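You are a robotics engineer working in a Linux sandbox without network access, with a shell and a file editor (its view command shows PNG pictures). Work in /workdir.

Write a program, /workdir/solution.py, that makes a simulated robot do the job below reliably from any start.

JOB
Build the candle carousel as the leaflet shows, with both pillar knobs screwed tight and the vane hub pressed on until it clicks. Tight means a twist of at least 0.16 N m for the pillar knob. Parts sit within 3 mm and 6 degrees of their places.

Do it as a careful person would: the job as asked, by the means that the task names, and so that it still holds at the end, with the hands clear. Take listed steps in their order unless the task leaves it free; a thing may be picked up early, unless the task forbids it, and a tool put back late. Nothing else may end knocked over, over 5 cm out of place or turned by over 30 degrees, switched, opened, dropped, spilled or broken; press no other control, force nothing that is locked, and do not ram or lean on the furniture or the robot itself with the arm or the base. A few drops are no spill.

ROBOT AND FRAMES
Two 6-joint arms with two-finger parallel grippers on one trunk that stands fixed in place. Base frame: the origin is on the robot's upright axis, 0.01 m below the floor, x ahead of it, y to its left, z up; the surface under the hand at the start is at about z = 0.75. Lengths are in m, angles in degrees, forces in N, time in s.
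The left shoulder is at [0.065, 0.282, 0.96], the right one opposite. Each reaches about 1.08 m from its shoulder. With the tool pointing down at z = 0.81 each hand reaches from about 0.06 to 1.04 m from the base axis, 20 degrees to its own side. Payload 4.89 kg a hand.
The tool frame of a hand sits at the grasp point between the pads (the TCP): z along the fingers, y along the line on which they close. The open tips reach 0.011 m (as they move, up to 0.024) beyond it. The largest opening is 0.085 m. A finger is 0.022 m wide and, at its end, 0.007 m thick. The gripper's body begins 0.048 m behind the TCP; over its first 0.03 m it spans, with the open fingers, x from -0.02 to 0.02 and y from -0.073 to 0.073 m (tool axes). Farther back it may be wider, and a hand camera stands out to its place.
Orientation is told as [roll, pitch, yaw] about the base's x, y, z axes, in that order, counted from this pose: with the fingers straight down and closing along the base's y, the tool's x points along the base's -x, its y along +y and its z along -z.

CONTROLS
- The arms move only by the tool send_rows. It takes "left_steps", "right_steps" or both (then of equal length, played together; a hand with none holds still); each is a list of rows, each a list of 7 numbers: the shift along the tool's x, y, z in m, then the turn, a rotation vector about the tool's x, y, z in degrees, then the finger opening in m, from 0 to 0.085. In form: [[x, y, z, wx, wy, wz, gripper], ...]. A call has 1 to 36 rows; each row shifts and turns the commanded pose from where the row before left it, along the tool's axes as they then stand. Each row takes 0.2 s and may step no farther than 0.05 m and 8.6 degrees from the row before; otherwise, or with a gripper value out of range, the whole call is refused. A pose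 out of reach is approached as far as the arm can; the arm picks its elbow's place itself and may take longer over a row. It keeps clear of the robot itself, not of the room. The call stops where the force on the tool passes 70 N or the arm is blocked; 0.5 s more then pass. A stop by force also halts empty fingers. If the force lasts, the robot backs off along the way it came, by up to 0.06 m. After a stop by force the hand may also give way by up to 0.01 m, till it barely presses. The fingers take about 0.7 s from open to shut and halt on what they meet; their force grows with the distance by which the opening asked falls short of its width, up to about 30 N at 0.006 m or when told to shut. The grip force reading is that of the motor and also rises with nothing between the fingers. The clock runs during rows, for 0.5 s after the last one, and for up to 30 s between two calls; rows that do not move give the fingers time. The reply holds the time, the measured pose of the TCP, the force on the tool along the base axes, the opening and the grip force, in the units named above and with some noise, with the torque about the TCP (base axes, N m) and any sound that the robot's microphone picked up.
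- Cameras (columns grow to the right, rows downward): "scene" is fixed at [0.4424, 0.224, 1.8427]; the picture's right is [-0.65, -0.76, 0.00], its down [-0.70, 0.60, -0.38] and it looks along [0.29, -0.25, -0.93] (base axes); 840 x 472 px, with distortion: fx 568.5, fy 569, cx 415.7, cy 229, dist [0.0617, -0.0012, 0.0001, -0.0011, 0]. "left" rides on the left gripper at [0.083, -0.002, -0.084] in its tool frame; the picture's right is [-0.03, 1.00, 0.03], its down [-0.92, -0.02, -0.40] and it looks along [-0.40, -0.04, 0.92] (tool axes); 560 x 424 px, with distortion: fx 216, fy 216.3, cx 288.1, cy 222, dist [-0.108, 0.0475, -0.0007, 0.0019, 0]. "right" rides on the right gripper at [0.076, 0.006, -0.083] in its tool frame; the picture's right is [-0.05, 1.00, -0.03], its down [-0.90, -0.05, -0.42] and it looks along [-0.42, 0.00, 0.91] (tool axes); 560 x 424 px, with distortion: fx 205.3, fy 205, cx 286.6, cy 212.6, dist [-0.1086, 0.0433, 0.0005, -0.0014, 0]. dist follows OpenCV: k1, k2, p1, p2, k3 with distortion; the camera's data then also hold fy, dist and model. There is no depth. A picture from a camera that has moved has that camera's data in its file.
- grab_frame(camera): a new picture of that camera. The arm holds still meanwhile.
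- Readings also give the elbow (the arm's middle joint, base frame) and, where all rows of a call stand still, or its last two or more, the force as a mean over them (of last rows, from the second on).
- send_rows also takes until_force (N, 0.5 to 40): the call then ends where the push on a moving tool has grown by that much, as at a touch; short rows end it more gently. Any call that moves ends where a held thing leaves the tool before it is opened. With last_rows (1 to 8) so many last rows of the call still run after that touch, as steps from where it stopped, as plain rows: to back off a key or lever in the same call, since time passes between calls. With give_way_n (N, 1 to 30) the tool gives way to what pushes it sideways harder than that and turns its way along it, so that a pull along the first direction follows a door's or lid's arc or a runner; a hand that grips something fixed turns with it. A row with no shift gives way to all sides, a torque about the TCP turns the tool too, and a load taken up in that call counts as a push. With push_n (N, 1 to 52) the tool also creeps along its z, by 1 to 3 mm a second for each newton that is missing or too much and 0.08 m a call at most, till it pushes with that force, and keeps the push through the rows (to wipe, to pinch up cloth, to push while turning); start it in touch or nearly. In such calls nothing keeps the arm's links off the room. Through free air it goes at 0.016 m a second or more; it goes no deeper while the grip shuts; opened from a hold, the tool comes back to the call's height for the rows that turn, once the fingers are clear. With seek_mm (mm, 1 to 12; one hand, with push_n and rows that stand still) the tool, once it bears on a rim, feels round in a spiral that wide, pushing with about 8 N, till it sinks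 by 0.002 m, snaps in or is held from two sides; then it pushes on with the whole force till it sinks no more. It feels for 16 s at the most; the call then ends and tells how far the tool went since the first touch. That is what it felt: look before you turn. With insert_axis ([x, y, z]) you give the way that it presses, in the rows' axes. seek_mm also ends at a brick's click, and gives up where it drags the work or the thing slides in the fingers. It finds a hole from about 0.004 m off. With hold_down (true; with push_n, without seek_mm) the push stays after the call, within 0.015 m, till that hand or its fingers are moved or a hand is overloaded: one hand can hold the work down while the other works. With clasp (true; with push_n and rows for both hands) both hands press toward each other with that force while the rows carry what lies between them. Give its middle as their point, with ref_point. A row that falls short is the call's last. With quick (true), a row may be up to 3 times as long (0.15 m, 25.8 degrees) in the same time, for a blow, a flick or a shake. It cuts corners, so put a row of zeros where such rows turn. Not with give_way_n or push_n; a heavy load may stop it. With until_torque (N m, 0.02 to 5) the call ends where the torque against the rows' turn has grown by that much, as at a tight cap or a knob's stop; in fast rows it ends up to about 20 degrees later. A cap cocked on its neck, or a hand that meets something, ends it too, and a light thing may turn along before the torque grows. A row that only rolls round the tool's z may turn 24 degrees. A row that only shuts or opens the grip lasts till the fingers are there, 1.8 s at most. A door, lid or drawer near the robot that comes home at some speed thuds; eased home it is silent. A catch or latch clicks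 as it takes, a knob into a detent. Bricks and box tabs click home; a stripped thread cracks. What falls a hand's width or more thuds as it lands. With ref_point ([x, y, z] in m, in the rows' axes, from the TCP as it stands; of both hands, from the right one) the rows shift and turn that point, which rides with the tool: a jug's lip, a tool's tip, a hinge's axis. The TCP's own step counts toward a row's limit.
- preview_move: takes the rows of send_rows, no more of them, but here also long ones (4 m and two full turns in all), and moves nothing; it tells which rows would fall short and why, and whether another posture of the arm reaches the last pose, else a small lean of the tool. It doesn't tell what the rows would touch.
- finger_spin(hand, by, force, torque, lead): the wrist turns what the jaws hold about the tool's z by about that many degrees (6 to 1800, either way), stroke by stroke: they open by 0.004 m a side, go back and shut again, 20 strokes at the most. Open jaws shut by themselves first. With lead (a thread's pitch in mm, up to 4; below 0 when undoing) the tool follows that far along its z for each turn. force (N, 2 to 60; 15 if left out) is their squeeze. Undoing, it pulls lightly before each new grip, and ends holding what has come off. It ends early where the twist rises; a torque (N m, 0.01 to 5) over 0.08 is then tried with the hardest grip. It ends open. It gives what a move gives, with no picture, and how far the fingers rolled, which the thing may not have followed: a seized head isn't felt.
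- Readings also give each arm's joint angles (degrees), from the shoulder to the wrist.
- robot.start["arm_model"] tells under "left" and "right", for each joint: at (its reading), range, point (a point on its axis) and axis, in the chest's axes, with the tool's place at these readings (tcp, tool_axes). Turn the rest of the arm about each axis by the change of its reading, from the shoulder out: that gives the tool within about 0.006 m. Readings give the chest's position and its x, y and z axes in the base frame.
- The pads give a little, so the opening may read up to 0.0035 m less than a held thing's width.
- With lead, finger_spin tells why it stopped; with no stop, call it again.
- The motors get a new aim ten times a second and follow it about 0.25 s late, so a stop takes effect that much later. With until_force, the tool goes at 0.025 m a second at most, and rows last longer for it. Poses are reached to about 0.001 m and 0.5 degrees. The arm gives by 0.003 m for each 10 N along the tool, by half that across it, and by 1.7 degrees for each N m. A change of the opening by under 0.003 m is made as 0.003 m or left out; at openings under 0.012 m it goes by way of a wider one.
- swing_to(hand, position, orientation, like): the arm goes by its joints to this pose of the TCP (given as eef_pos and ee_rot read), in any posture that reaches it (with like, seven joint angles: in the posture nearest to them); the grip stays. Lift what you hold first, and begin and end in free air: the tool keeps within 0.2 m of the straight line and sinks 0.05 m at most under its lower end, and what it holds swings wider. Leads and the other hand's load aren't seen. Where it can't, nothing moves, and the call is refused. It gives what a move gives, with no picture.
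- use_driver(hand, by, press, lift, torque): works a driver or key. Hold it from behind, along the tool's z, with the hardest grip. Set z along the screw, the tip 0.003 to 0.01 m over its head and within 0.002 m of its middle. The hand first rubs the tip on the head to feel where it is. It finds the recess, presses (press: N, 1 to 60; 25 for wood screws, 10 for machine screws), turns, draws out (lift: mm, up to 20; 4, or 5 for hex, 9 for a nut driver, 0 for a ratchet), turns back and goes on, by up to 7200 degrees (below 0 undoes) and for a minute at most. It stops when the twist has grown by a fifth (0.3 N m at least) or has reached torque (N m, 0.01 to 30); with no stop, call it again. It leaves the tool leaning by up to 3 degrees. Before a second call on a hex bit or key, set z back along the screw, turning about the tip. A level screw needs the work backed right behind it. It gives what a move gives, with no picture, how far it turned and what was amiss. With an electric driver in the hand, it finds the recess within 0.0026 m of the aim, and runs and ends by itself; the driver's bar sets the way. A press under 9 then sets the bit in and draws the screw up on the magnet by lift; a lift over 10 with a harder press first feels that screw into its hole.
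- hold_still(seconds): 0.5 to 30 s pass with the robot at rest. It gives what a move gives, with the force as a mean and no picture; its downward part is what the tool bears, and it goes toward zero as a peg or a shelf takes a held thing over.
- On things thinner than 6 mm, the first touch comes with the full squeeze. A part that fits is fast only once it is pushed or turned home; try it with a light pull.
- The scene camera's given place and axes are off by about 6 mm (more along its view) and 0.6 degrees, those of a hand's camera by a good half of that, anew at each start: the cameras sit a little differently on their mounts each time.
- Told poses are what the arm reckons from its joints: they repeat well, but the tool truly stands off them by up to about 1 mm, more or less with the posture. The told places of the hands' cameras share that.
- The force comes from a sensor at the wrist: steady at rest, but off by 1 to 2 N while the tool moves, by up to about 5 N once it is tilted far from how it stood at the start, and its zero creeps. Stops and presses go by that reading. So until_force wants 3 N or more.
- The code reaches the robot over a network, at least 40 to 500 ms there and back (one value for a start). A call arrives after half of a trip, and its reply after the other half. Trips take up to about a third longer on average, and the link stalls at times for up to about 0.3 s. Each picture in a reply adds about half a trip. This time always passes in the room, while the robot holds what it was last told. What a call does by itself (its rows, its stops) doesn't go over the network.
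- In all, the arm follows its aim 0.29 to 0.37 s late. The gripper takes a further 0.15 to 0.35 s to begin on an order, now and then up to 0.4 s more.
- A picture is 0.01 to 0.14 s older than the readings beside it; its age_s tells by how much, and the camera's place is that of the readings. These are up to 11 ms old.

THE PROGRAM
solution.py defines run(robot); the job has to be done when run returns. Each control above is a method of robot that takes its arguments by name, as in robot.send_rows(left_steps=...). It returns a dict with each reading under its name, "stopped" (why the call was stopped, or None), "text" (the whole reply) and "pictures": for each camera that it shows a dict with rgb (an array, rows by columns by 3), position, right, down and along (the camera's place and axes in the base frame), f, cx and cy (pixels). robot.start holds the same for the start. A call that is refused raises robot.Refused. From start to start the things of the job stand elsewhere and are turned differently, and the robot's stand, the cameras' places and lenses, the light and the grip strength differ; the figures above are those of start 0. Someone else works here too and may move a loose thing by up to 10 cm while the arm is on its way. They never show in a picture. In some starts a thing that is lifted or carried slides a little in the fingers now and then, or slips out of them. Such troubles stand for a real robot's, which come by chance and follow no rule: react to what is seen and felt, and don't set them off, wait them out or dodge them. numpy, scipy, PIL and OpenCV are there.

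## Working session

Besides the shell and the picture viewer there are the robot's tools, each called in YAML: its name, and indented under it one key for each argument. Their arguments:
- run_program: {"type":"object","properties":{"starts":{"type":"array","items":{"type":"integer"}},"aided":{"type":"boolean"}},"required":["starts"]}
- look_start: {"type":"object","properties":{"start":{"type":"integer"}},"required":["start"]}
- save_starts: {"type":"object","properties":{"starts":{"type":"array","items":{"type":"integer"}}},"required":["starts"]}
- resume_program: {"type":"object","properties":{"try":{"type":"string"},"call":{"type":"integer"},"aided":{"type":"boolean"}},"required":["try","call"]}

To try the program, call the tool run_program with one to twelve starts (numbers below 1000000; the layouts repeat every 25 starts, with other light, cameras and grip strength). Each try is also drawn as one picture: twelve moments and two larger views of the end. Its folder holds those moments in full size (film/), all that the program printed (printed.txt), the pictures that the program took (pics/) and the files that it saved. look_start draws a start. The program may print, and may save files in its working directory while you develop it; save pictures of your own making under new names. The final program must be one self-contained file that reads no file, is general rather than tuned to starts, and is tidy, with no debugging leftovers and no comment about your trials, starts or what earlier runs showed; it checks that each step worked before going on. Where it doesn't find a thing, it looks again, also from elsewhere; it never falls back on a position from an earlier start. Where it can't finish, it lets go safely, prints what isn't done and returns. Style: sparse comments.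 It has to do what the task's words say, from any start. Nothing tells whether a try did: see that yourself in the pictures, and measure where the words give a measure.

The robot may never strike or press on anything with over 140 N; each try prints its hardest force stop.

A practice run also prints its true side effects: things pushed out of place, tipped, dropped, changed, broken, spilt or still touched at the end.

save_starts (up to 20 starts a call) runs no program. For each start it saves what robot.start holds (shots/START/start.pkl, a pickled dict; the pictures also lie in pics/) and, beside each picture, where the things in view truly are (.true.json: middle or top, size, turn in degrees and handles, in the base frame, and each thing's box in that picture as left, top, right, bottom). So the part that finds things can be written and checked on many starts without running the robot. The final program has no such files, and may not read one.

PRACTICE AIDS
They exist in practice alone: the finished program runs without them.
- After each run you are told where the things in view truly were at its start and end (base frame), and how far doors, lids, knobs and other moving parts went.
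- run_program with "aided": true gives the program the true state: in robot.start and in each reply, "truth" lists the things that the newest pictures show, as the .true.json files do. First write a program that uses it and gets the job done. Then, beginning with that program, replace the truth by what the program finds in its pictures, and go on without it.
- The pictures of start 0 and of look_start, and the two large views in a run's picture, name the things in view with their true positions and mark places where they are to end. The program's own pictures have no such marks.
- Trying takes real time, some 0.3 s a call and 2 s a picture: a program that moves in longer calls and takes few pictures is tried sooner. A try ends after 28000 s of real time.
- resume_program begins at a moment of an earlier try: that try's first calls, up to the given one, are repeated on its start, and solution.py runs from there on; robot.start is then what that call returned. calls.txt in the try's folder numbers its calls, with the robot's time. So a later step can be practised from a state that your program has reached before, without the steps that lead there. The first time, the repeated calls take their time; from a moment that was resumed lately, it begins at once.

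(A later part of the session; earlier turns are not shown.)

View /workdir/tmp/a.png

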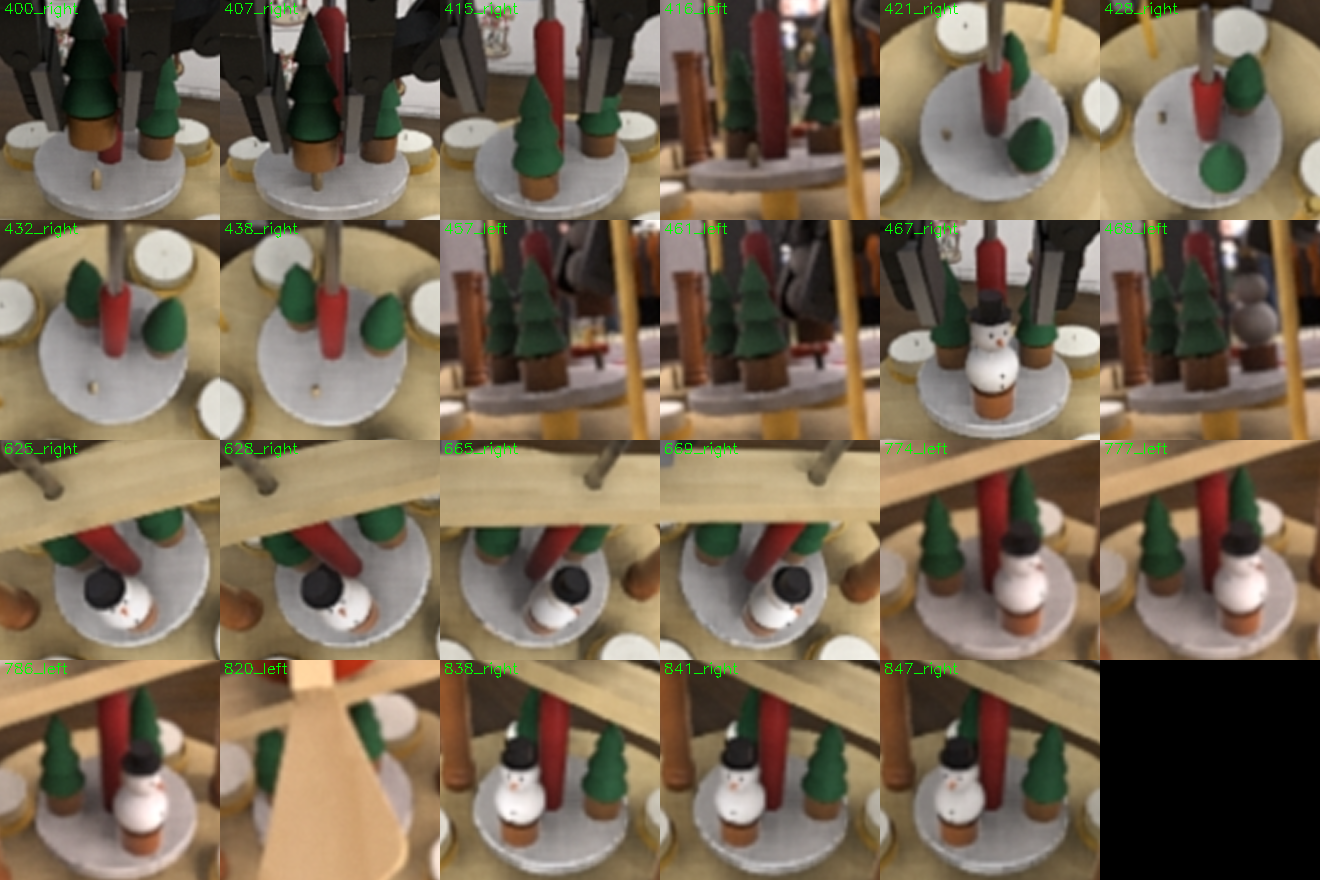

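run_program:
  starts: [436,437,441,429,430,431]

```text
start 436: the program ran to its end; ended at 1722 s after 794 calls; force stops 0; side effects: none; picture: runs/070_start436/film.png
truly, at the start (base frame, m): carousel base middle [0.762, -0.055, 0.821], turned -96.0 degrees; turntable middle [0.927, -0.517, 0.822], turned -154.0 degrees; snowman middle [0.592, -0.498, 0.773], turned 117.0 degrees; fir tree middle [0.889, -0.241, 0.773], turned -12.0 degrees; fir tree middle [0.633, -0.534, 0.773], turned -112.0 degrees; pillar middle [0.877, -0.293, 0.811], turned -178.0 degrees; pillar middle [0.882, -0.342, 0.811], turned 21.0 degrees; crossbar middle [0.628, -0.095, 0.749], turned 98.0 degrees; vane middle [0.596, 0.254, 0.747], turned -60.0 degrees; vane middle [0.607, 0.08, 0.749], turned -106.0 degrees; vane middle [0.755, 0.187, 0.749], turned -91.0 degrees; vane middle [0.974, 0.203, 0.749], turned -98.0 degrees; vane middle [0.725, 0.354, 0.749], turned 178.0 degrees; vane middle [0.944, 0.027, 0.749], turned 89.0 degrees; cream tealight middle [0.809, -0.229, 0.751], turned 46.0 degrees; cream tealight middle [0.742, -0.259, 0.751], turned -48.0 degrees
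truly, at the end (base frame, m): carousel base middle [0.762, -0.055, 0.821], turned -95.0 degrees; turntable middle [0.762, -0.055, 0.844], turned 52.0 degrees; snowman middle [0.737, -0.065, 0.825], turned 169.0 degrees; fir tree middle [0.783, -0.072, 0.825], turned -171.0 degrees; fir tree middle [0.766, -0.029, 0.824], turned 60.0 degrees; pillar middle [0.754, -0.128, 0.821], turned -109.0 degrees; pillar middle [0.768, 0.018, 0.821], turned -43.0 degrees; crossbar middle [0.762, -0.055, 0.883], turned 84.0 degrees; vane middle [0.822, -0.024, 0.924], turned 27.0 degrees; vane middle [0.703, -0.084, 0.925], turned -153.0 degrees; vane middle [0.818, -0.091, 0.925], turned -33.0 degrees; vane middle [0.766, 0.012, 0.924], turned 87.0 degrees; vane middle [0.759, -0.121, 0.925], turned -93.0 degrees; vane middle [0.707, -0.018, 0.925], turned 147.0 degrees; cream tealight middle [0.703, -0.104, 0.773], turned 71.0 degrees; cream tealight middle [0.82, -0.007, 0.773], turned -23.0 degrees
The carousel is built.

start 437: the program ran to its end; ended at 1922 s after 888 calls; force stops 0; side effects: none; picture: runs/070_start437/film.png
truly, at the start (base frame, m): carousel base middle [0.823, -0.115, 0.811], turned -74.0 degrees; turntable middle [0.865, -0.513, 0.812], turned -12.0 degrees; snowman middle [0.756, -0.496, 0.763], turned -62.0 degrees; fir tree middle [1.026, -0.023, 0.763], turned -8.0 degrees; fir tree middle [0.634, -0.508, 0.763], turned -100.0 degrees; pillar middle [0.868, -0.278, 0.801], turned -127.0 degrees; pillar middle [0.868, -0.322, 0.801], turned -38.0 degrees; crossbar middle [0.637, -0.161, 0.739], turned 81.0 degrees; vane middle [0.733, 0.089, 0.74], turned 70.0 degrees; vane middle [0.618, 0.112, 0.745], turned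 -87.0 degrees; vane middle [0.817, 0.34, 0.74], turned 178.0 degrees; vane middle [0.98, 0.282, 0.74], turned 130.0 degrees; vane middle [0.867, 0.113, 0.756], turned -17.0 degrees; vane middle [0.845, 0.044, 0.756], turned -17.0 degrees; cream tealight middle [0.647, -0.322, 0.741], turned 70.0 degrees; cream tealight middle [0.741, -0.285, 0.741], turned 121.0 degrees
truly, at the end (base frame, m): carousel base middle [0.824, -0.118, 0.811], turned -75.0 degrees; turntable middle [0.824, -0.118, 0.834], turned 175.0 degrees; snowman middle [0.8, -0.129, 0.816], turned -22.0 degrees; fir tree middle [0.826, -0.091, 0.815], turned -162.0 degrees; fir tree middle [0.846, -0.133, 0.816], turned 91.0 degrees; pillar middle [0.842, -0.189, 0.811], turned -82.0 degrees; pillar middle [0.805, -0.046, 0.811], turned -81.0 degrees; crossbar middle [0.823, -0.118, 0.873], turned -75.0 degrees; vane middle [0.789, -0.174, 0.916], turned -122.0 degrees; vane middle [0.859, -0.06, 0.915], turned 58.0 degrees; vane middle [0.757, -0.115, 0.916], turned 178.0 degrees; vane middle [0.792, -0.058, 0.915], turned 118.0 degrees; vane middle [0.891, -0.119, 0.915], turned -2.0 degrees; vane middle [0.856, -0.175, 0.916], turned -62.0 degrees; cream tealight middle [0.862, -0.053, 0.764], turned 114.0 degrees; cream tealight middle [0.889, -0.156, 0.764], turned 106.0 degrees
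Looking for the vane.
The carousel is built.

start 441: the program ran to its end; ended at 1695 s after 824 calls; force stops 0; side effects: none; picture: runs/070_start441/film.png
truly, at the start (base frame, m): carousel base middle [0.849, -0.145, 0.813], turned -100.0 degrees; turntable middle [1.006, -0.564, 0.814], turned -91.0 degrees; snowman middle [0.653, -0.45, 0.765], turned 128.0 degrees; fir tree middle [0.766, -0.291, 0.765], turned -53.0 degrees; fir tree middle [0.881, -0.317, 0.765], turned 112.0 degrees; pillar middle [0.862, -0.376, 0.803], turned -150.0 degrees; pillar middle [0.88, -0.419, 0.803], turned 166.0 degrees; crossbar middle [0.695, -0.146, 0.741], turned -106.0 degrees; vane middle [0.673, 0.158, 0.742], turned 75.0 degrees; vane middle [0.788, 0.04, 0.742], turned -75.0 degrees; vane middle [0.848, 0.312, 0.742], turned 126.0 degrees; vane middle [0.995, 0.103, 0.742], turned 171.0 degrees; vane middle [0.983, 0.033, 0.742], turned 177.0 degrees; vane middle [1.085, 0.268, 0.742], turned 33.0 degrees; cream tealight middle [0.805, -0.344, 0.743], turned -69.0 degrees; cream tealight middle [0.755, -0.439, 0.743], turned 24.0 degrees
truly, at the end (base frame, m): carousel base middle [0.847, -0.145, 0.813], turned -99.0 degrees; turntable middle [0.847, -0.145, 0.836], turned -90.0 degrees; snowman middle [0.861, -0.168, 0.817], turned -97.0 degrees; fir tree middle [0.821, -0.145, 0.817], turned -68.0 degrees; fir tree middle [0.861, -0.121, 0.817], turned 97.0 degrees; pillar middle [0.836, -0.217, 0.813], turned -78.0 degrees; pillar middle [0.859, -0.071, 0.813], turned 157.0 degrees; crossbar middle [0.847, -0.144, 0.875], turned -99.0 degrees; vane middle [0.886, -0.091, 0.917], turned 55.0 degrees; vane middle [0.82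, -0.085, 0.917], turned 115.0 degrees; vane middle [0.782, -0.139, 0.917], turned 175.0 degrees; vane middle [0.876, -0.206, 0.916], turned -65.0 degrees; vane middle [0.81, -0.2, 0.917], turned -125.0 degrees; vane middle [0.914, -0.151, 0.917], turned -5.0 degrees; cream tealight middle [0.787, -0.189, 0.765], turned 27.0 degrees; cream tealight middle [0.891, -0.206, 0.765], turned 16.0 degrees
The carousel is built.

start 429: the program ran to its end; ended at 1578 s after 794 calls; force stops 0; side effects: none; picture: runs/070_start429/film.png
truly, at the start (base frame, m): carousel base middle [0.751, 0.225, 0.815], turned -63.0 degrees; turntable middle [0.899, -0.082, 0.828], turned -102.0 degrees; snowman middle [1.029, -0.049, 0.767], turned 7.0 degrees; fir tree middle [0.753, 0.048, 0.767], turned 153.0 degrees; fir tree middle [0.936, 0.224, 0.767], turned -89.0 degrees; pillar middle [0.899, 0.07, 0.805], turned 172.0 degrees; pillar middle [0.912, 0.027, 0.805], turned 64.0 degrees; crossbar middle [0.566, 0.226, 0.743], turned -72.0 degrees; vane middle [0.541, 0.614, 0.743], turned 142.0 degrees; vane middle [0.58, 0.441, 0.759], turned 9.0 degrees; vane middle [0.657, 0.387, 0.743], turned 34.0 degrees; vane middle [0.797, 0.616, 0.743], turned 108.0 degrees; vane middle [0.744, 0.508, 0.759], turned 23.0 degrees; vane middle [0.885, 0.439, 0.743], turned -33.0 degrees; cream tealight middle [0.696, -0.15, 0.745], turned 29.0 degrees; cream tealight middle [0.816, -0.079, 0.745], turned 60.0 degrees
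truly, at the end (base frame, m): carousel base middle [0.676, 0.172, 0.815], turned -54.0 degrees; turntable middle [0.677, 0.172, 0.838], turned -164.0 degrees; snowman middle [0.658, 0.153, 0.819], turned 10.0 degrees; fir tree middle [0.67, 0.198, 0.819], turned 81.0 degrees; fir tree middle [0.703, 0.165, 0.819], turned 47.0 degrees; pillar middle [0.632, 0.231, 0.815], turned -152.0 degrees; pillar middle [0.721, 0.112, 0.815], turned 100.0 degrees; crossbar middle [0.677, 0.171, 0.877], turned -53.0 degrees; vane middle [0.703, 0.233, 0.918], turned 67.0 degrees; vane middle [0.651, 0.111, 0.919], turned -113.0 degrees; vane middle [0.743, 0.18, 0.918], turned 7.0 degrees; vane middle [0.611, 0.164, 0.919], turned -173.0 degrees; vane middle [0.637, 0.225, 0.919], turned 127.0 degrees; vane middle [0.717, 0.119, 0.919], turned -53.0 degrees; cream tealight middle [0.688, 0.246, 0.767], turned 21.0 degrees; cream tealight middle [0.602, 0.184, 0.767], turned 51.0 degrees
The carousel is built.

start 430: the program ran to its end; ended at 2009 s after 889 calls; force stops 0; side effects: none; picture: runs/070_start430/film.png
truly, at the start (base frame, m): carousel base middle [0.82, 0.018, 0.81], turned -87.0 degrees; turntable middle [0.873, -0.384, 0.811], turned 23.0 degrees; snowman middle [0.962, 0.022, 0.762], turned -172.0 degrees; fir tree middle [0.982, -0.08, 0.762], turned 160.0 degrees; fir tree middle [0.686, -0.364, 0.762], turned 82.0 degrees; pillar middle [0.963, -0.161, 0.8], turned 129.0 degrees; pillar middle [0.926, -0.224, 0.8], turned -69.0 degrees; crossbar middle [0.644, 0.063, 0.738], turned 97.0 degrees; vane middle [0.717, 0.411, 0.739], turned 81.0 degrees; vane middle [0.619, 0.385, 0.741], turned -161.0 degrees; vane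 middle [0.598, 0.217, 0.739], turned 85.0 degrees; vane middle [0.996, 0.401, 0.739], turned -81.0 degrees; vane middle [0.849, 0.278, 0.754], turned 14.0 degrees; vane middle [0.866, 0.208, 0.754], turned 14.0 degrees; cream tealight middle [0.717, -0.271, 0.74], turned 46.0 degrees; cream tealight middle [0.807, -0.254, 0.74], turned 180.0 degrees
truly, at the end (base frame, m): carousel base middle [0.798, 0.014, 0.81], turned -57.0 degrees; turntable middle [0.799, 0.014, 0.833], turned -71.0 degrees; snowman middle [0.773, 0.005, 0.814], turned -109.0 degrees; fir tree middle [0.819, -0.004, 0.814], turned 135.0 degrees; fir tree middle [0.804, 0.04, 0.814], turned -20.0 degrees; pillar middle [0.838, -0.048, 0.81], turned -169.0 degrees; pillar middle [0.758, 0.077, 0.81], turned -50.0 degrees; crossbar middle [0.798, 0.015, 0.872], turned 123.0 degrees; vane middle [0.854, 0.051, 0.914], turned 34.0 degrees; vane middle [0.739, 0.044, 0.914], turned 154.0 degrees; vane middle [0.859, -0.015, 0.914], turned -26.0 degrees; vane middle [0.803, -0.052, 0.914], turned -86.0 degrees; vane middle [0.744, -0.023, 0.914], turned -146.0 degrees; vane middle [0.795, 0.081, 0.914], turned 94.0 degrees; cream tealight middle [0.814, 0.088, 0.762], turned 141.0 degrees; cream tealight middle [0.724, 0.03, 0.762], turned -177.0 degrees
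Trying again: something has been moved.
Looking for the tealight.
The carousel is built.

start 431: the program ran to its end; ended at 1796 s after 846 calls; force stops 0; side effects: none; picture: runs/070_start431/film.png
truly, at the start (base frame, m): carousel base middle [0.839, 0.102, 0.82], turned -5.0 degrees; turntable middle [0.964, -0.263, 0.821], turned -119.0 degrees; snowman middle [0.998, -0.112, 0.772], turned -165.0 degrees; fir tree middle [0.873, -0.352, 0.772], turned 44.0 degrees; fir tree middle [0.715, -0.321, 0.772], turned 84.0 degrees; pillar middle [0.868, -0.09, 0.81], turned 60.0 degrees; pillar middle [0.894, -0.127, 0.81], turned -49.0 degrees; crossbar middle [0.687, 0.109, 0.748], turned 83.0 degrees; vane middle [0.679, 0.532, 0.749], turned -10.0 degrees; vane middle [0.738, 0.313, 0.765], turned -6.0 degrees; vane middle [0.73, 0.242, 0.765], turned -6.0 degrees; vane middle [0.786, 0.477, 0.749], turned 87.0 degrees; vane middle [0.942, 0.314, 0.749], turned 87.0 degrees; vane middle [0.915, 0.449, 0.749], turned 75.0 degrees; cream tealight middle [0.646, -0.032, 0.75], turned -58.0 degrees; cream tealight middle [0.607, 0.086, 0.75], turned -151.0 degrees
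truly, at the end (base frame, m): carousel base middle [0.768, 0.05, 0.82], turned -43.0 degrees; turntable middle [0.768, 0.051, 0.843], turned -167.0 degrees; snowman middle [0.749, 0.032, 0.825], turned -152.0 degrees; fir tree middle [0.794, 0.043, 0.825], turned -153.0 degrees; fir tree middle [0.762, 0.076, 0.824], turned 6.0 degrees; pillar middle [0.714, 0.101, 0.82], turned 55.0 degrees; pillar middle [0.823, -0.001, 0.82], turned 10.0 degrees; crossbar middle [0.768, 0.05, 0.882], turned -43.0 degrees; vane middle [0.724, 0.002, 0.925], turned -132.0 degrees; vane middle [0.79, -0.012, 0.925], turned -72.0 degrees; vane middle [0.813, 0.101, 0.924], turned 48.0 degrees; vane middle [0.834, 0.038, 0.924], turned -12.0 degrees; vane middle [0.703, 0.065, 0.924], turned 168.0 degrees; vane middle [0.748, 0.115, 0.924], turned 108.0 degrees; cream tealight middle [0.767, 0.125, 0.773], turned -72.0 degrees; cream tealight middle [0.77, -0.026, 0.773], turned -149.0 degrees
Looking for the vane.
The carousel is built.
```

```bash
cd /workdir && python3 dev/judge.py - <<E
436 b762,-55,821,-95 T762,-55,844,52 s737,-65,825 t783,-72,825 t766,-29,824 p754,-128,821 p768,18,821 c762,-55,883 v822,-24,924,27 v703,-84,925,-153 v818,-91,925,-33 v766,12,924,87 v759,-121,925,-93 v707,-18,925,147 l703,-104,773 l820,-7,773
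437 b824,-118,811,-75 T824,-118,834,175 s800,-129,816 t826,-91,815 t846,-133,816 p842,-189,811 p805,-46,811 c823,-118,873 v789,-174,916,-122 v859,-60,915,58 v757,-115,916,178 v792,-58,915,118 v891,-119,915,-2 v856,-175,916,-62 l862,-53,764 l889,-156,764
441 b847,-145,813,-99 T847,-145,836,-90 s861,-168,817 t821,-145,817 t861,-121,817 p836,-217,813 p859,-71,813 c847,-144,875 v886,-91,917,55 v820,-85,917,115 v782,-139,917,175 v876,-206,916,-65 v810,-200,917,-125 v914,-151,917,-5 l787,-189,765 l891,-206,765
429 b676,172,815,-54 T677,172,838,-164 s658,153,819 t670,198,819 t703,165,819 p632,231,815 p721,112,815 c677,171,877 v703,233,918,67 v651,111,919,-113 v743,180,918,7 v611,164,919,-173 v637,225,919,127 v717,119,919,-53 l688,246,767 l602,184,767
430 b798,14,810,-57 T799,14,833,-71 s773,5,814 t819,-4,814 t804,40,814 p838,-48,810 p758,77,810 c798,15,872 v854,51,914,34 v739,44,914,154 v859,-15,914,-26 v803,-52,914,-86 v744,-23,914,-146 v795,81,914,94 l814,88,762 l724,30,762
431 b768,50,820,-43 T768,51,843,-167 s749,32,825 t794,43,825 t762,76,824 p714,101,820 p823,-1,820 c768,50,882 v724,2,925,-132 v790,-12,925,-72 v813,101,924,48 v834,38,924,-12 v703,65,924,168 v748,115,924,108 l767,125,773 l770,-26,773
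E
python3 dev/ends.py 070 436:.762,-.055,.821 437:.824,-.118,.811 441:.847,-.145,.813 429:.676,.172,.815 430:.798,.014,.81 431:.768,.05,.82
```

```text
436 turntable 1:0.0 crossbar 1:0.0 pillar 2:1.7 tealight 2:1.7 tree 2:1.3 snowman 1:0.1 vane 6:1.9 vyaw 0
437 turntable 1:0.0 crossbar 1:1.0 pillar 2:1.2 tealight 2:1.1 tree 2:1.1 snowman 1:1.2 vane 6:2.0 vyaw 0
441 turntable 1:0.0 crossbar 1:1.0 pillar 2:1.2 tealight 2:0.7 tree 2:1.0 snowman 1:0.6 vane 6:1.9 vyaw 0
429 turntable 1:1.0 crossbar 1:1.4 pillar 2:1.5 tealight 2:0.3 tree 2:1.4 snowman 1:0.9 vane 6:1.8 vyaw 0
430 turntable 1:1.0 crossbar 1:1.0 pillar 2:1.0 tealight 2:0.8 tree 2:1.0 snowman 1:0.6 vane 6:2.0 vyaw 0
431 turntable 1:1.0 crossbar 1:0.0 pillar 2:1.0 tealight 2:1.9 tree 2:1.4 snowman 1:1.3 vane 6:2.3 vyaw 0
```

View /workdir/tmp/a.png

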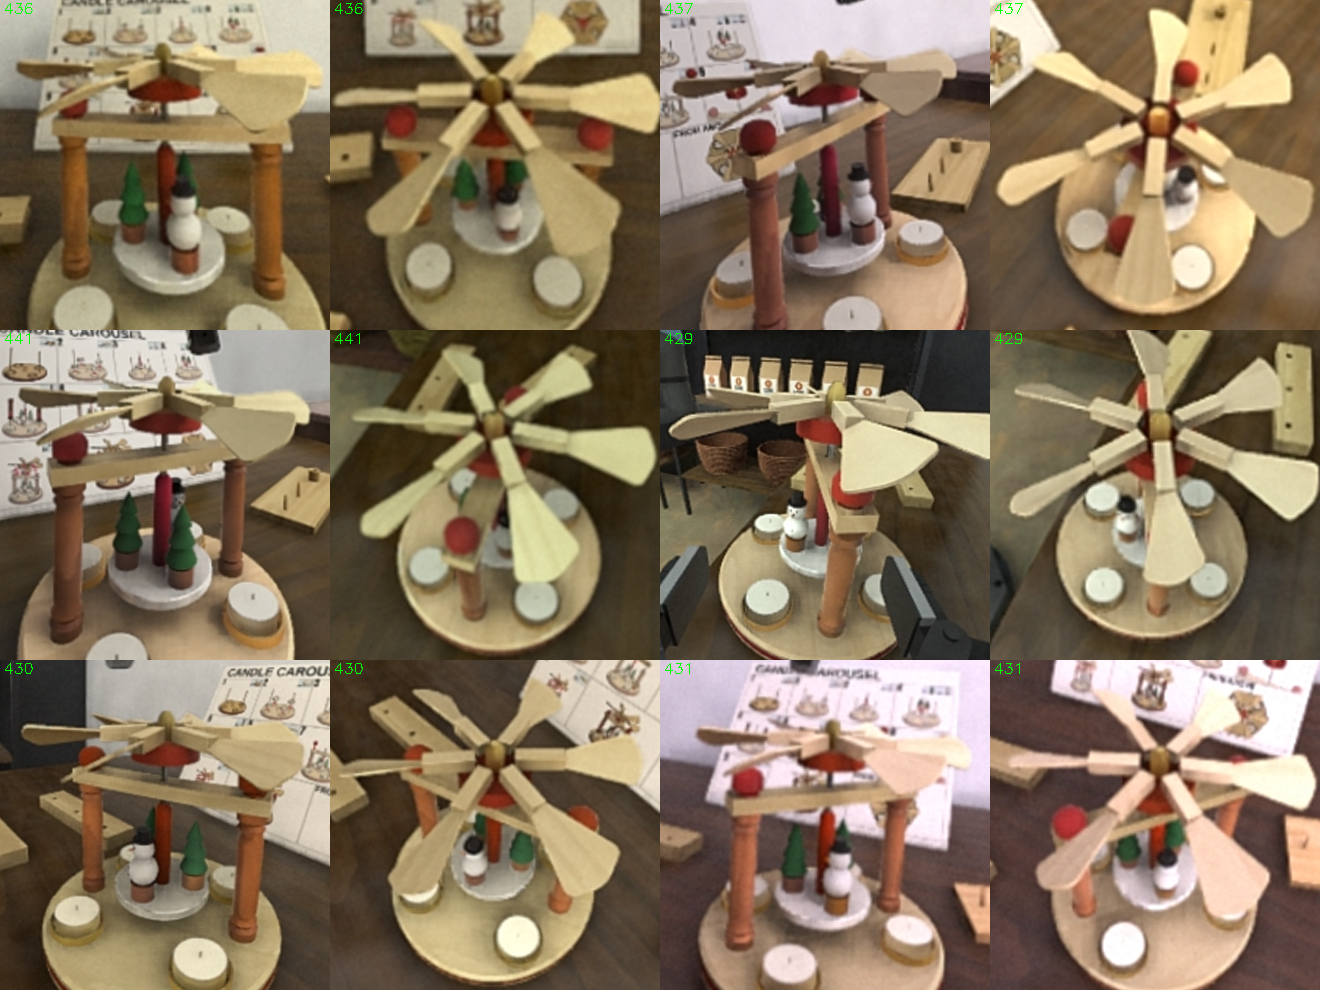

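run_program:
  starts: [432,433,434,435]

```text
start 432: the program ran to its end; ended at 1610 s after 677 calls; force stops 0; side effects: none; picture: runs/071_start432/film.png
truly, at the start (base frame, m): carousel base middle [0.857, -0.326, 0.815], turned 174.0 degrees; turntable middle [0.857, -0.644, 0.816], turned -27.0 degrees; snowman middle [0.577, -0.419, 0.767], turned -158.0 degrees; fir tree middle [0.639, -0.378, 0.767], turned -12.0 degrees; fir tree middle [0.671, -0.672, 0.767], turned 17.0 degrees; pillar middle [0.763, -0.464, 0.805], turned 59.0 degrees; pillar middle [0.761, -0.504, 0.805], turned -7.0 degrees; crossbar middle [0.605, -0.207, 0.743], turned 104.0 degrees; vane middle [0.805, 0.158, 0.744], turned 179.0 degrees; vane middle [0.701, -0.255, 0.744], turned -95.0 degrees; vane middle [0.756, 0.037, 0.744], turned 71.0 degrees; vane middle [1.016, 0.026, 0.744], turned -104.0 degrees; vane middle [0.855, -0.172, 0.744], turned 148.0 degrees; vane middle [0.953, -0.118, 0.744], turned -29.0 degrees; cream tealight middle [0.571, -0.496, 0.745], turned 166.0 degrees; cream tealight middle [0.576, -0.334, 0.745], turned -106.0 degrees
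truly, at the end (base frame, m): carousel base middle [0.858, -0.324, 0.815], turned 172.0 degrees; turntable middle [0.857, -0.323, 0.838], turned -114.0 degrees; snowman middle [0.859, -0.35, 0.819], turned 133.0 degrees; fir tree middle [0.832, -0.313, 0.819], turned 159.0 degrees; fir tree middle [0.879, -0.308, 0.819], turned -141.0 degrees; pillar middle [0.785, -0.314, 0.815], turned 141.0 degrees; pillar middle [0.931, -0.336, 0.815], turned 91.0 degrees; crossbar middle [0.857, -0.324, 0.877], turned 172.0 degrees; vane middle [0.804, -0.363, 0.919], turned -142.0 degrees; vane middle [0.918, -0.348, 0.92], turned -22.0 degrees; vane middle [0.909, -0.282, 0.919], turned 38.0 degrees; vane middle [1.016, 0.026, 0.744], turned -104.0 degrees; vane middle [0.795, -0.297, 0.918], turned 158.0 degrees; vane middle [0.847, -0.257, 0.918], turned 98.0 degrees; cream tealight middle [0.796, -0.369, 0.767], turned 171.0 degrees; cream tealight middle [0.812, -0.264, 0.767], turned -100.0 degrees
Stopped, as there is no way to grip the vane. Not done: vane.

start 433: the program ran to its end; ended at 1969 s after 858 calls; force stops 0; side effects: none; picture: runs/071_start433/film.png
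truly, at the start (base frame, m): carousel base middle [0.845, 0.046, 0.81], turned 2.0 degrees; turntable middle [0.986, -0.173, 0.811], turned 91.0 degrees; snowman middle [0.684, 0.057, 0.762], turned 27.0 degrees; fir tree middle [0.833, -0.145, 0.762], turned -146.0 degrees; fir tree middle [0.681, -0.217, 0.762], turned -127.0 degrees; pillar middle [1.053, -0.048, 0.8], turned 169.0 degrees; pillar middle [1.081, -0.112, 0.8], turned -180.0 degrees; crossbar middle [0.646, -0.028, 0.738], turned -66.0 degrees; vane middle [0.578, 0.285, 0.739], turned -87.0 degrees; vane middle [0.688, 0.469, 0.739], turned 154.0 degrees; vane middle [0.693, 0.184, 0.754], turned 16.0 degrees; vane middle [0.853, 0.45, 0.739], turned 77.0 degrees; vane middle [0.705, 0.318, 0.739], turned 56.0 degrees; vane middle [0.867, 0.227, 0.754], turned 15.0 degrees; cream tealight middle [0.73, -0.275, 0.74], turned 32.0 degrees; cream tealight middle [0.859, -0.225, 0.74], turned -13.0 degrees
truly, at the end (base frame, m): carousel base middle [0.789, 0.027, 0.81], turned -51.0 degrees; turntable middle [0.789, 0.027, 0.833], turned -86.0 degrees; snowman middle [0.801, 0.051, 0.814], turned 105.0 degrees; fir tree middle [0.762, 0.026, 0.814], turned -111.0 degrees; fir tree middle [0.804, 0.005, 0.814], turned 12.0 degrees; pillar middle [0.743, 0.085, 0.81], turned 153.0 degrees; pillar middle [0.836, -0.03, 0.81], turned -163.0 degrees; crossbar middle [0.789, 0.027, 0.872], turned -51.0 degrees; vane middle [0.724, 0.033, 0.915], turned 175.0 degrees; vane middle [0.828, 0.082, 0.914], turned 55.0 degrees; vane middle [0.752, -0.027, 0.915], turned -125.0 degrees; vane middle [0.856, 0.022, 0.914], turned -5.0 degrees; vane middle [0.762, 0.088, 0.914], turned 115.0 degrees;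 vane middle [0.818, -0.033, 0.914], turned -65.0 degrees; cream tealight middle [0.781, -0.048, 0.762], turned 12.0 degrees; cream tealight middle [0.713, 0.034, 0.762], turned 25.0 degrees
Trying again: something has been moved.
Looking for the tealight.
Trying again: the tealight does not sit right.
The carousel is built.

start 434: the program ran to its end; ended at 1564 s after 807 calls; force stops 0; side effects: none; picture: runs/071_start434/film.png
truly, at the start (base frame, m): carousel base middle [0.816, -0.031, 0.822], turned -106.0 degrees; turntable middle [1.02, -0.319, 0.823], turned -20.0 degrees; snowman middle [0.599, -0.262, 0.774], turned 114.0 degrees; fir tree middle [0.844, -0.279, 0.774], turned 146.0 degrees; fir tree middle [0.619, -0.425, 0.774], turned 37.0 degrees; pillar middle [0.924, -0.237, 0.812], turned 50.0 degrees; pillar middle [0.903, -0.277, 0.812], turned 77.0 degrees; crossbar middle [0.67, -0.158, 0.75], turned 84.0 degrees; vane middle [0.688, 0.301, 0.766], turned 4.0 degrees; vane middle [0.599, 0.128, 0.751], turned -96.0 degrees; vane middle [0.726, 0.191, 0.751], turned 69.0 degrees; vane middle [0.891, 0.392, 0.751], turned -48.0 degrees; vane middle [0.632, 0.356, 0.751], turned 172.0 degrees; vane middle [0.722, 0.423, 0.751], turned 77.0 degrees; cream tealight middle [0.634, -0.351, 0.752], turned -90.0 degrees; cream tealight middle [0.683, -0.481, 0.752], turned 163.0 degrees
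truly, at the end (base frame, m): carousel base middle [0.799, -0.002, 0.822], turned -53.0 degrees; turntable middle [0.799, -0.001, 0.845], turned 166.0 degrees; snowman middle [0.774, -0.009, 0.826], turned 130.0 degrees; fir tree middle [0.806, 0.024, 0.826], turned 26.0 degrees; fir tree middle [0.819, -0.02, 0.826], turned -173.0 degrees; pillar middle [0.844, -0.061, 0.822], turned 85.0 degrees; pillar middle [0.754, 0.057, 0.822], turned 69.0 degrees; crossbar middle [0.799, -0.002, 0.884], turned 127.0 degrees; vane middle [0.853, 0.038, 0.926], turned 36.0 degrees; vane middle [0.806, -0.067, 0.927], turned -84.0 degrees; vane middle [0.739, 0.026, 0.926], turned 156.0 degrees; vane middle [0.793, 0.065, 0.926], turned 96.0 degrees; vane middle [0.746, -0.04, 0.927], turned -144.0 degrees; vane middle [0.86, -0.028, 0.926], turned -24.0 degrees; cream tealight middle [0.81, 0.072, 0.774], turned -51.0 degrees; cream tealight middle [0.874, -0.013, 0.774], turned 125.0 degrees
Trying again: the pillar slipped out of the fingers.
Looking for the pillar.
The carousel is built.

start 435: the program ran to its end; ended at 1672 s after 868 calls; force stops 0; side effects: none; picture: runs/071_start435/film.png
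truly, at the start (base frame, m): carousel base middle [0.866, -0.24, 0.81], turned -101.0 degrees; turntable middle [0.804, -0.565, 0.823], turned 37.0 degrees; snowman middle [0.753, -0.463, 0.762], turned -63.0 degrees; fir tree middle [0.715, -0.573, 0.762], turned 142.0 degrees; fir tree middle [0.804, -0.068, 0.762], turned 158.0 degrees; pillar middle [0.845, -0.426, 0.8], turned 135.0 degrees; pillar middle [0.845, -0.489, 0.8], turned -28.0 degrees; crossbar middle [0.693, -0.179, 0.738], turned 86.0 degrees; vane middle [0.822, 0.118, 0.739], turned -121.0 degrees; vane middle [0.764, 0.23, 0.739], turned -127.0 degrees; vane middle [0.764, -0.01, 0.754], turned -9.0 degrees; vane middle [1.035, 0.133, 0.739], turned -98.0 degrees; vane middle [0.934, 0.0, 0.754], turned 17.0 degrees; vane middle [0.955, -0.069, 0.754], turned 17.0 degrees; cream tealight middle [0.64, -0.196, 0.74], turned 173.0 degrees; cream tealight middle [0.691, -0.365, 0.74], turned -175.0 degrees
truly, at the end (base frame, m): carousel base middle [0.866, -0.239, 0.81], turned -100.0 degrees; turntable middle [0.866, -0.24, 0.833], turned 69.0 degrees; snowman middle [0.845, -0.256, 0.814], turned -10.0 degrees; fir tree middle [0.862, -0.213, 0.815], turned 15.0 degrees; pillar middle [0.853, -0.312, 0.81], turned 163.0 degrees; pillar middle [0.88, -0.166, 0.81], turned -55.0 degrees; crossbar middle [0.866, -0.239, 0.872], turned 80.0 degrees; vane middle [0.809, -0.276, 0.913], turned -148.0 degrees; vane middle [0.863, -0.174, 0.915], turned 92.0 degrees; vane middle [0.868, -0.307, 0.913], turned -88.0 degrees; vane middle [0.924, -0.272, 0.914], turned -28.0 degrees; vane middle [0.806, -0.21, 0.914], turned 152.0 degrees; vane middle [0.921, -0.205, 0.915], turned 32.0 degrees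; cream tealight middle [0.91, -0.301, 0.762], turned 129.0 degrees; cream tealight middle [0.805, -0.282, 0.762], turned -155.0 degrees; cream tealight middle [0.929, -0.196, 0.762], turned -59.0 degrees
Trying again: something has been moved.
Looking for the crossbar.
The carousel is built.
```

run_program:
  starts: [438,439,440]

```text
start 438: the program ran to its end; ended at 1666 s after 791 calls; force stops 0; side effects: none; picture: runs/072_start438/film.png
truly, at the start (base frame, m): carousel base middle [0.842, -0.155, 0.81], turned -90.0 degrees; turntable middle [0.755, -0.609, 0.811], turned -65.0 degrees; snowman middle [0.999, -0.481, 0.762], turned -170.0 degrees; fir tree middle [0.732, -0.429, 0.762], turned 45.0 degrees; fir tree middle [0.69, -0.299, 0.762], turned 54.0 degrees; pillar middle [0.877, -0.352, 0.8], turned 55.0 degrees; pillar middle [0.913, -0.382, 0.8], turned 40.0 degrees; crossbar middle [0.64, -0.117, 0.738], turned -91.0 degrees; vane middle [0.792, 0.242, 0.738], turned -17.0 degrees; vane middle [0.764, 0.024, 0.738], turned -72.0 degrees; vane middle [0.659, 0.211, 0.738], turned 57.0 degrees; vane middle [0.941, 0.261, 0.738], turned 33.0 degrees; vane middle [0.894, 0.086, 0.754], turned 1.0 degrees; vane middle [0.923, -0.023, 0.738], turned 17.0 degrees; cream tealight middle [0.635, -0.368, 0.74], turned 4.0 degrees; cream tealight middle [0.623, -0.551, 0.74], turned 25.0 degrees
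truly, at the end (base frame, m): carousel base middle [0.843, -0.154, 0.81], turned -92.0 degrees; turntable middle [0.843, -0.154, 0.833], turned -170.0 degrees; snowman middle [0.838, -0.128, 0.814], turned 125.0 degrees; fir tree middle [0.823, -0.172, 0.814], turned 99.0 degrees; fir tree middle [0.868, -0.164, 0.814], turned -101.0 degrees; pillar middle [0.841, -0.228, 0.81], turned 80.0 degrees; pillar middle [0.845, -0.08, 0.81], turned -24.0 degrees; crossbar middle [0.843, -0.154, 0.872], turned -92.0 degrees; vane middle [0.904, -0.18, 0.914], turned -23.0 degrees; vane middle [0.896, -0.114, 0.914], turned 37.0 degrees; vane middle [0.79, -0.194, 0.914], turned -143.0 degrees; vane middle [0.835, -0.088, 0.914], turned 97.0 degrees; vane middle [0.851, -0.22, 0.914], turned -83.0 degrees; vane middle [0.782, -0.128, 0.914], turned 157.0 degrees; cream tealight middle [0.896, -0.208, 0.762], turned -73.0 degrees; cream tealight middle [0.899, -0.102, 0.762], turned 69.0 degrees
The carousel is built.

start 439: the program ran to its end; ended at 1583 s after 812 calls; force stops 0; side effects: none; picture: runs/072_start439/film.png
truly, at the start (base frame, m): carousel base middle [0.831, -0.042, 0.819], turned -109.0 degrees; turntable middle [0.884, -0.435, 0.832], turned -18.0 degrees; snowman middle [0.725, -0.346, 0.771], turned -45.0 degrees; fir tree middle [0.976, -0.182, 0.771], turned -177.0 degrees; fir tree middle [0.671, -0.456, 0.771], turned -126.0 degrees; pillar middle [0.926, -0.287, 0.809], turned -66.0 degrees; pillar middle [0.903, -0.322, 0.809], turned 146.0 degrees; crossbar middle [0.636, -0.055, 0.747], turned 80.0 degrees; vane middle [0.703, 0.398, 0.747], turned 145.0 degrees; vane middle [0.679, 0.188, 0.762],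 turned 4.0 degrees; vane middle [0.724, 0.119, 0.747], turned -97.0 degrees; vane middle [0.975, 0.369, 0.747], turned 45.0 degrees; vane middle [0.947, 0.245, 0.747], turned -8.0 degrees; vane middle [0.945, 0.167, 0.747], turned -15.0 degrees; cream tealight middle [0.675, -0.392, 0.749], turned -68.0 degrees; cream tealight middle [0.822, -0.261, 0.749], turned 167.0 degrees
truly, at the end (base frame, m): carousel base middle [0.831, -0.062, 0.819], turned -58.0 degrees; turntable middle [0.831, -0.062, 0.842], turned -61.0 degrees; snowman middle [0.807, -0.075, 0.823], turned -16.0 degrees; fir tree middle [0.832, -0.035, 0.823], turned 91.0 degrees; fir tree middle [0.854, -0.076, 0.823], turned 50.0 degrees; pillar middle [0.792, 0.0, 0.819], turned -47.0 degrees; pillar middle [0.871, -0.125, 0.819], turned -149.0 degrees; crossbar middle [0.83, -0.062, 0.881], turned -58.0 degrees; vane middle [0.772, -0.031, 0.923], turned 152.0 degrees; vane middle [0.829, 0.004, 0.923], turned 92.0 degrees; vane middle [0.774, -0.098, 0.922], turned -148.0 degrees; vane middle [0.887, -0.028, 0.923], turned 32.0 degrees; vane middle [0.832, -0.129, 0.922], turned -88.0 degrees; vane middle [0.889, -0.095, 0.923], turned -28.0 degrees; cream tealight middle [0.905, -0.079, 0.771], turned 23.0 degrees; cream tealight middle [0.814, -0.136, 0.771], turned 142.0 degrees
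Trying again: something has been moved.
Looking for the tealight.
The carousel is built.

start 440: the program ran to its end; ended at 1763 s after 834 calls; force stops 0; side effects: none; picture: runs/072_start440/film.png
truly, at the start (base frame, m): carousel base middle [0.881, -0.149, 0.823], turned 176.0 degrees; turntable middle [0.935, -0.599, 0.824], turned 131.0 degrees; snowman middle [0.627, -0.183, 0.775], turned -155.0 degrees; fir tree middle [0.702, -0.446, 0.775], turned 102.0 degrees; fir tree middle [0.729, -0.575, 0.775], turned 33.0 degrees; pillar middle [0.93, -0.376, 0.813], turned 171.0 degrees; pillar middle [0.911, -0.426, 0.813], turned -58.0 degrees; crossbar middle [0.717, -0.106, 0.751], turned -95.0 degrees; vane middle [0.763, 0.197, 0.767], turned -17.0 degrees; vane middle [0.715, 0.354, 0.751], turned -165.0 degrees; vane middle [0.721, 0.059, 0.767], turned -17.0 degrees; vane middle [0.835, 0.275, 0.751], turned 40.0 degrees; vane middle [0.926, 0.114, 0.751], turned 89.0 degrees; vane middle [0.87, 0.004, 0.767], turned -13.0 degrees; cream tealight middle [0.831, -0.415, 0.753], turned 161.0 degrees; cream tealight middle [0.678, -0.232, 0.753], turned -55.0 degrees
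truly, at the end (base frame, m): carousel base middle [0.869, -0.169, 0.823], turned 107.0 degrees; turntable middle [0.869, -0.169, 0.846], turned -47.0 degrees; snowman middle [0.863, -0.143, 0.827], turned 125.0 degrees; fir tree middle [0.85, -0.188, 0.827], turned 105.0 degrees; pillar middle [0.891, -0.24, 0.823], turned -112.0 degrees; pillar middle [0.848, -0.099, 0.823], turned -112.0 degrees; crossbar middle [0.869, -0.169, 0.885], turned 107.0 degrees; vane middle [0.871, -0.236, 0.926], turned -89.0 degrees; vane middle [0.811, -0.138, 0.927], turned 151.0 degrees; vane middle [0.813, -0.205, 0.927], turned -149.0 degrees; vane middle [0.927, -0.135, 0.927], turned 31.0 degrees; vane middle [0.868, -0.103, 0.927], turned 91.0 degrees; vane middle [0.928, -0.202, 0.926], turned -29.0 degrees; cream tealight middle [0.936, -0.205, 0.775], turned -167.0 degrees; cream tealight middle [0.834, -0.236, 0.775], turned -9.0 degrees; cream tealight middle [0.803, -0.134, 0.775], turned 117.0 degrees
Trying again: something has been moved.
Looking for the snowman.
The carousel is built.
```

```bash
cd /workdir && python3 dev/judge.py - <<E
433 b789,27,810,-51 T789,27,833,-86 s801,51,814 t762,26,814 t804,5,814 p743,85,810 p836,-30,810 c789,27,872 v724,33,915,175 v828,82,914,55 v752,-27,915,-125 v856,22,914,-5 v762,88,914,115 v818,-33,914,-65 l781,-48,762 l713,34,762
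434 b799,-2,822,-53 T799,-1,845,166 s774,-9,826 t806,24,826 t819,-20,826 p844,-61,822 p754,57,822 c799,-2,884 v853,38,926,36 v806,-67,927,-84 v739,26,926,156 v793,65,926,96 v746,-40,927,-144 v860,-28,926,-24 l810,72,774 l874,-13,774
435 b866,-239,810,-100 T866,-240,833,69 s845,-256,814 t862,-213,815 p853,-312,810 p880,-166,810 c866,-239,872 v809,-276,913,-148 v863,-174,915,92 v868,-307,913,-88 v924,-272,914,-28 v806,-210,914,152 v921,-205,915,32 l910,-301,762 l805,-282,762 l929,-196,762
438 b843,-154,810,-92 T843,-154,833,-170 s838,-128,814 t823,-172,814 t868,-164,814 p841,-228,810 p845,-80,810 c843,-154,872 v904,-180,914,-23 v896,-114,914,37 v790,-194,914,-143 v835,-88,914,97 v851,-220,914,-83 v782,-128,914,157 l896,-208,762 l899,-102,762
439 b831,-62,819,-58 T831,-62,842,-61 s807,-75,823 t832,-35,823 t854,-76,823 p792,0,819 p871,-125,819 c830,-62,881 v772,-31,923,152 v829,4,923,92 v774,-98,922,-148 v887,-28,923,32 v832,-129,922,-88 v889,-95,923,-28 l905,-79,771 l814,-136,771
440 b869,-169,823,107 T869,-169,846,-47 s863,-143,827 t850,-188,827 p891,-240,823 p848,-99,823 c869,-169,885 v871,-236,926,-89 v811,-138,927,151 v813,-205,927,-149 v927,-135,927,31 v868,-103,927,91 v928,-202,926,-29 l936,-205,775 l834,-236,775 l803,-134,775
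E
python3 dev/ends.py '07[12]' 433:.789,.027,.81 434:.799,-.002,.822 435:.866,-.239,.81 438:.843,-.154,.81 439:.831,-.062,.819 440:.869,-.169,.823; grep -n "no way to grip" -r src; grep -n "    def \|^def \|^class " src/0[6-9]*.py
```

```text
433 turntable 1:0.0 crossbar 1:0.0 pillar 2:0.8 tealight 2:1.6 tree 2:0.9 snowman 1:0.3 vane 6:1.5 vyaw 0
434 turntable 1:1.0 crossbar 1:0.0 pillar 2:0.5 tealight 2:0.9 tree 2:1.0 snowman 1:1.1 vane 6:1.6 vyaw 0
435 turntable 1:1.0 crossbar 1:0.0 pillar 2:1.2 tealight 3:1.6 tree 1:1.2 snowman 1:0.0 vane 6:2.6 vyaw 0
438 turntable 1:0.0 crossbar 1:0.0 pillar 2:0.6 tealight 2:2.0 tree 2:0.9 snowman 1:0.7 vane 6:0.5 vyaw 0
439 turntable 1:0.0 crossbar 1:1.0 pillar 2:0.8 tealight 2:0.9 tree 2:0.5 snowman 1:0.4 vane 6:2.0 vyaw 0
440 turntable 1:0.0 crossbar 1:0.0 pillar 2:1.0 tealight 3:1.1 tree 1:0.9 snowman 1:0.3 vane 6:2.1 vyaw 0
src/08_work.py:299:            raise Unfinished(f"there is no way to grip the {thing.kind}")
src/06_arm.py:13:def tool_pose(place, yaw=0.0, tilt=0.0, roll=0.0):
src/06_arm.py:18:def between(a, b, share):
src/06_arm.py:23:def gap(a, b):
src/06_arm.py:27:def line(a, b, step, turn=7 * DEG):
src/06_arm.py:33:class Arm:
src/06_arm.py:36:    def __init__(self, robot, side):
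src/06_arm.py:49:    def lens(self):
src/06_arm.py:53:    def gripping(self):
src/06_arm.py:56:    def hand(self, opening):
src/06_arm.py:62:    def read(self, reply):
src/06_arm.py:69:    def picture(self):
src/06_arm.py:72:    def joints(self, pose, strict=True):
src/06_arm.py:91:    def leaning(self, pose):
src/06_arm.py:98:    def forward(self, angles):
src/06_arm.py:123:    def body(self, pose):
src/06_arm.py:131:    def effort(self, pose):
src/06_arm.py:135:    def glide(self, start, end, step=0.04, turn=8.3 * DEG):
src/06_arm.py:146:    def follow(self, poses, **options):
src/06_arm.py:168:    def move(self, pose, step=0.02, **options):
src/06_arm.py:171:    def shift(self, by, step=0.02, **options):
src/06_arm.py:174:    def set_grip(self, opening):
src/06_arm.py:179:    def settle(self):
src/06_arm.py:185:    def pinches(self, thing):
src/06_arm.py:189:    def pads(self):
src/06_arm.py:193:    def seek(self):
src/06_arm.py:196:    def spin(self, **order):
src/06_arm.py:200:    def let_go(self):
src/06_arm.py:205:    def trim(self, point, place):
src/07_plan.py:5:class Grasp:
src/07_plan.py:12:    def __init__(self, width, depth, tilt, floor=0.0, at=(0, 0, 0), turn=np.eye(4), play=14, askew=0,
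src/07_plan.py:29:def all_grasps(kind):
src/07_plan.py:85:def grasps(kind, arm):
src/07_plan.py:97:def symmetries(kind):
src/07_plan.py:101:def backed(pose, by=0.06):
src/07_plan.py:105:def cheapest(options):
src/07_plan.py:115:class Space:
src/07_plan.py:118:    def __init__(self, scene, without=(), shunned=()):
src/07_plan.py:124:    def gaps(self, arm, pose, opening):
src/07_plan.py:134:    def room(self, arm, pose, grip=None):
src/07_plan.py:142:    def cost(self, arm, pose, grasp, rise, limit):
src/07_plan.py:162:    def easiest(self, arm, kind, grasp, hold, poses, rise, limit=math.inf):
src/07_plan.py:170:    def move(self, arms, thing, start, lift, goals, rise, final, limit=math.inf):
src/07_plan.py:186:    def grip(self, arms, thing):
src/07_plan.py:190:    def covers(self, thing):
src/07_plan.py:195:    def ladder(self, arm, pose, balls, grip=None, margin=9 * MM):
src/07_plan.py:220:    def route(self, arm, goal, lowest, balls, grip=None):
src/07_plan.py:222:        def clear(a, b):
src/07_plan.py:227:        def corners(rungs):
src/07_plan.py:232:        def nearer(pose):
src/07_plan.py:246:def distances(arm, pose, balls):
src/07_plan.py:251:def apart(arm, poses, balls, margin=0.02):
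src/07_plan.py:255:def outlooks(arm, point, slopes, distances):
src/07_plan.py:266:class Floor:
src/07_plan.py:271:    def __init__(self, outline, obstacles):
src/07_plan.py:281:    def cells(self, places):
src/07_plan.py:284:    def room(self, footprint):
src/08_work.py:14:class Worker:
src/08_work.py:17:    def __init__(self, robot):
src/08_work.py:23:    def start_afresh(self):
src/08_work.py:28:    def other(self, arm):
src/08_work.py:31:    def the(self, kind):
src/08_work.py:34:    def space(self, *without):
src/08_work.py:37:    def holder(self):
src/08_work.py:40:    def go(self, arm, stops):
src/08_work.py:49:    def drive(self, arm, legs, grip=None):
src/08_work.py:56:    def travel(self, arm, goal, then=(), grip=None):
src/08_work.py:70:    def look(self, arm):
src/08_work.py:75:    def audit(self, view):
src/08_work.py:87:    def confirm(self, thing, views):
src/08_work.py:101:    def photograph(self, turn=0.0):
src/08_work.py:117:    def survey(self):
src/08_work.py:142:    def feel_table(self):
src/08_work.py:155:    def peer(self, point, views, count):
src/08_work.py:176:    def find_lost(self, seats):
src/08_work.py:197:    def pick(self, move):
src/08_work.py:234:    def lift(self, arm, empty):
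src/08_work.py:250:    def release(self, arm):
src/08_work.py:258:    def set_down(self, arm, goal):
src/08_work.py:274:    def spots(self, thing, space):
src/08_work.py:294:    def blockers(self, thing):
src/08_work.py:309:    def shift_rack(self, rack, thing, ignored):
src/09_build.py:33:class Builder(Worker):
src/09_build.py:38:    def mounted(self, kind):
src/09_build.py:41:    def to_do(self):
src/09_build.py:44:    def build(self):
src/09_build.py:63:    def withdraw(self):
src/09_build.py:77:    def inspect(self, guides):
src/09_build.py:85:    def base_is_handy(self, pose=None, spare=0.0):
src/09_build.py:93:    def shift_base(self):
src/09_build.py:111:    def sites(self, base):
src/09_build.py:132:    def free_seats(self, kind):
src/09_build.py:140:    def strays(self):
src/09_build.py:145:    def seat_under(self, thing):
src/09_build.py:150:    def mounting(self, thing, start, limit=math.inf):
src/09_build.py:154:    def advance(self, kind):
src/09_build.py:182:    def delivery(self, arm, goals, rise):
src/09_build.py:191:    def turning(self, thing, start, limit=math.inf):
src/09_build.py:204:    def stage(self, thing, onward=False, depth=0):
src/09_build.py:226:    def make_room(self, thing, depth):
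src/09_build.py:237:    def turn_rotor(self, rotor, angle):
src/09_build.py:254:    def watch(self, arm, point, then):
src/09_build.py:269:        def awkwardness(pose, sight):
src/09_build.py:289:    def guides(self, kind):
src/09_build.py:292:    def riders(self, rotor):
src/09_build.py:295:    def play(self, part):
src/09_build.py:298:    def measure(self, views, guides, thing=None, reaches=COARSE):
src/09_build.py:308:        def update(x):
src/09_build.py:322:    def locate(self, views, guides, thing=None):
src/09_build.py:343:    def orient(self, rotor, views):
src/09_build.py:359:    def find_in_fingers(self, views, thing):
src/09_build.py:366:        def fit(origin, x=0, z=0, turn=0, play=usual, reaches=FINE):
src/09_build.py:383:    def mount(self, arm, goal):
src/09_build.py:395:        def target():
src/09_build.py:398:        def spindle():
src/09_build.py:419:    def take_over(self, thing, seat, views):
src/09_build.py:431:    def check(self, thing, views):
src/09_build.py:450:    def engage(self, cameras, guides, target, entry, end=0.0, aside=0):
src/09_build.py:456:        def over(height, offset):
src/09_build.py:468:        def left():
src/09_build.py:493:    def press_home(self, arm):
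src/09_build.py:504:    def tighten(self, arm):
src/09_build.py:517:def run(robot):
```

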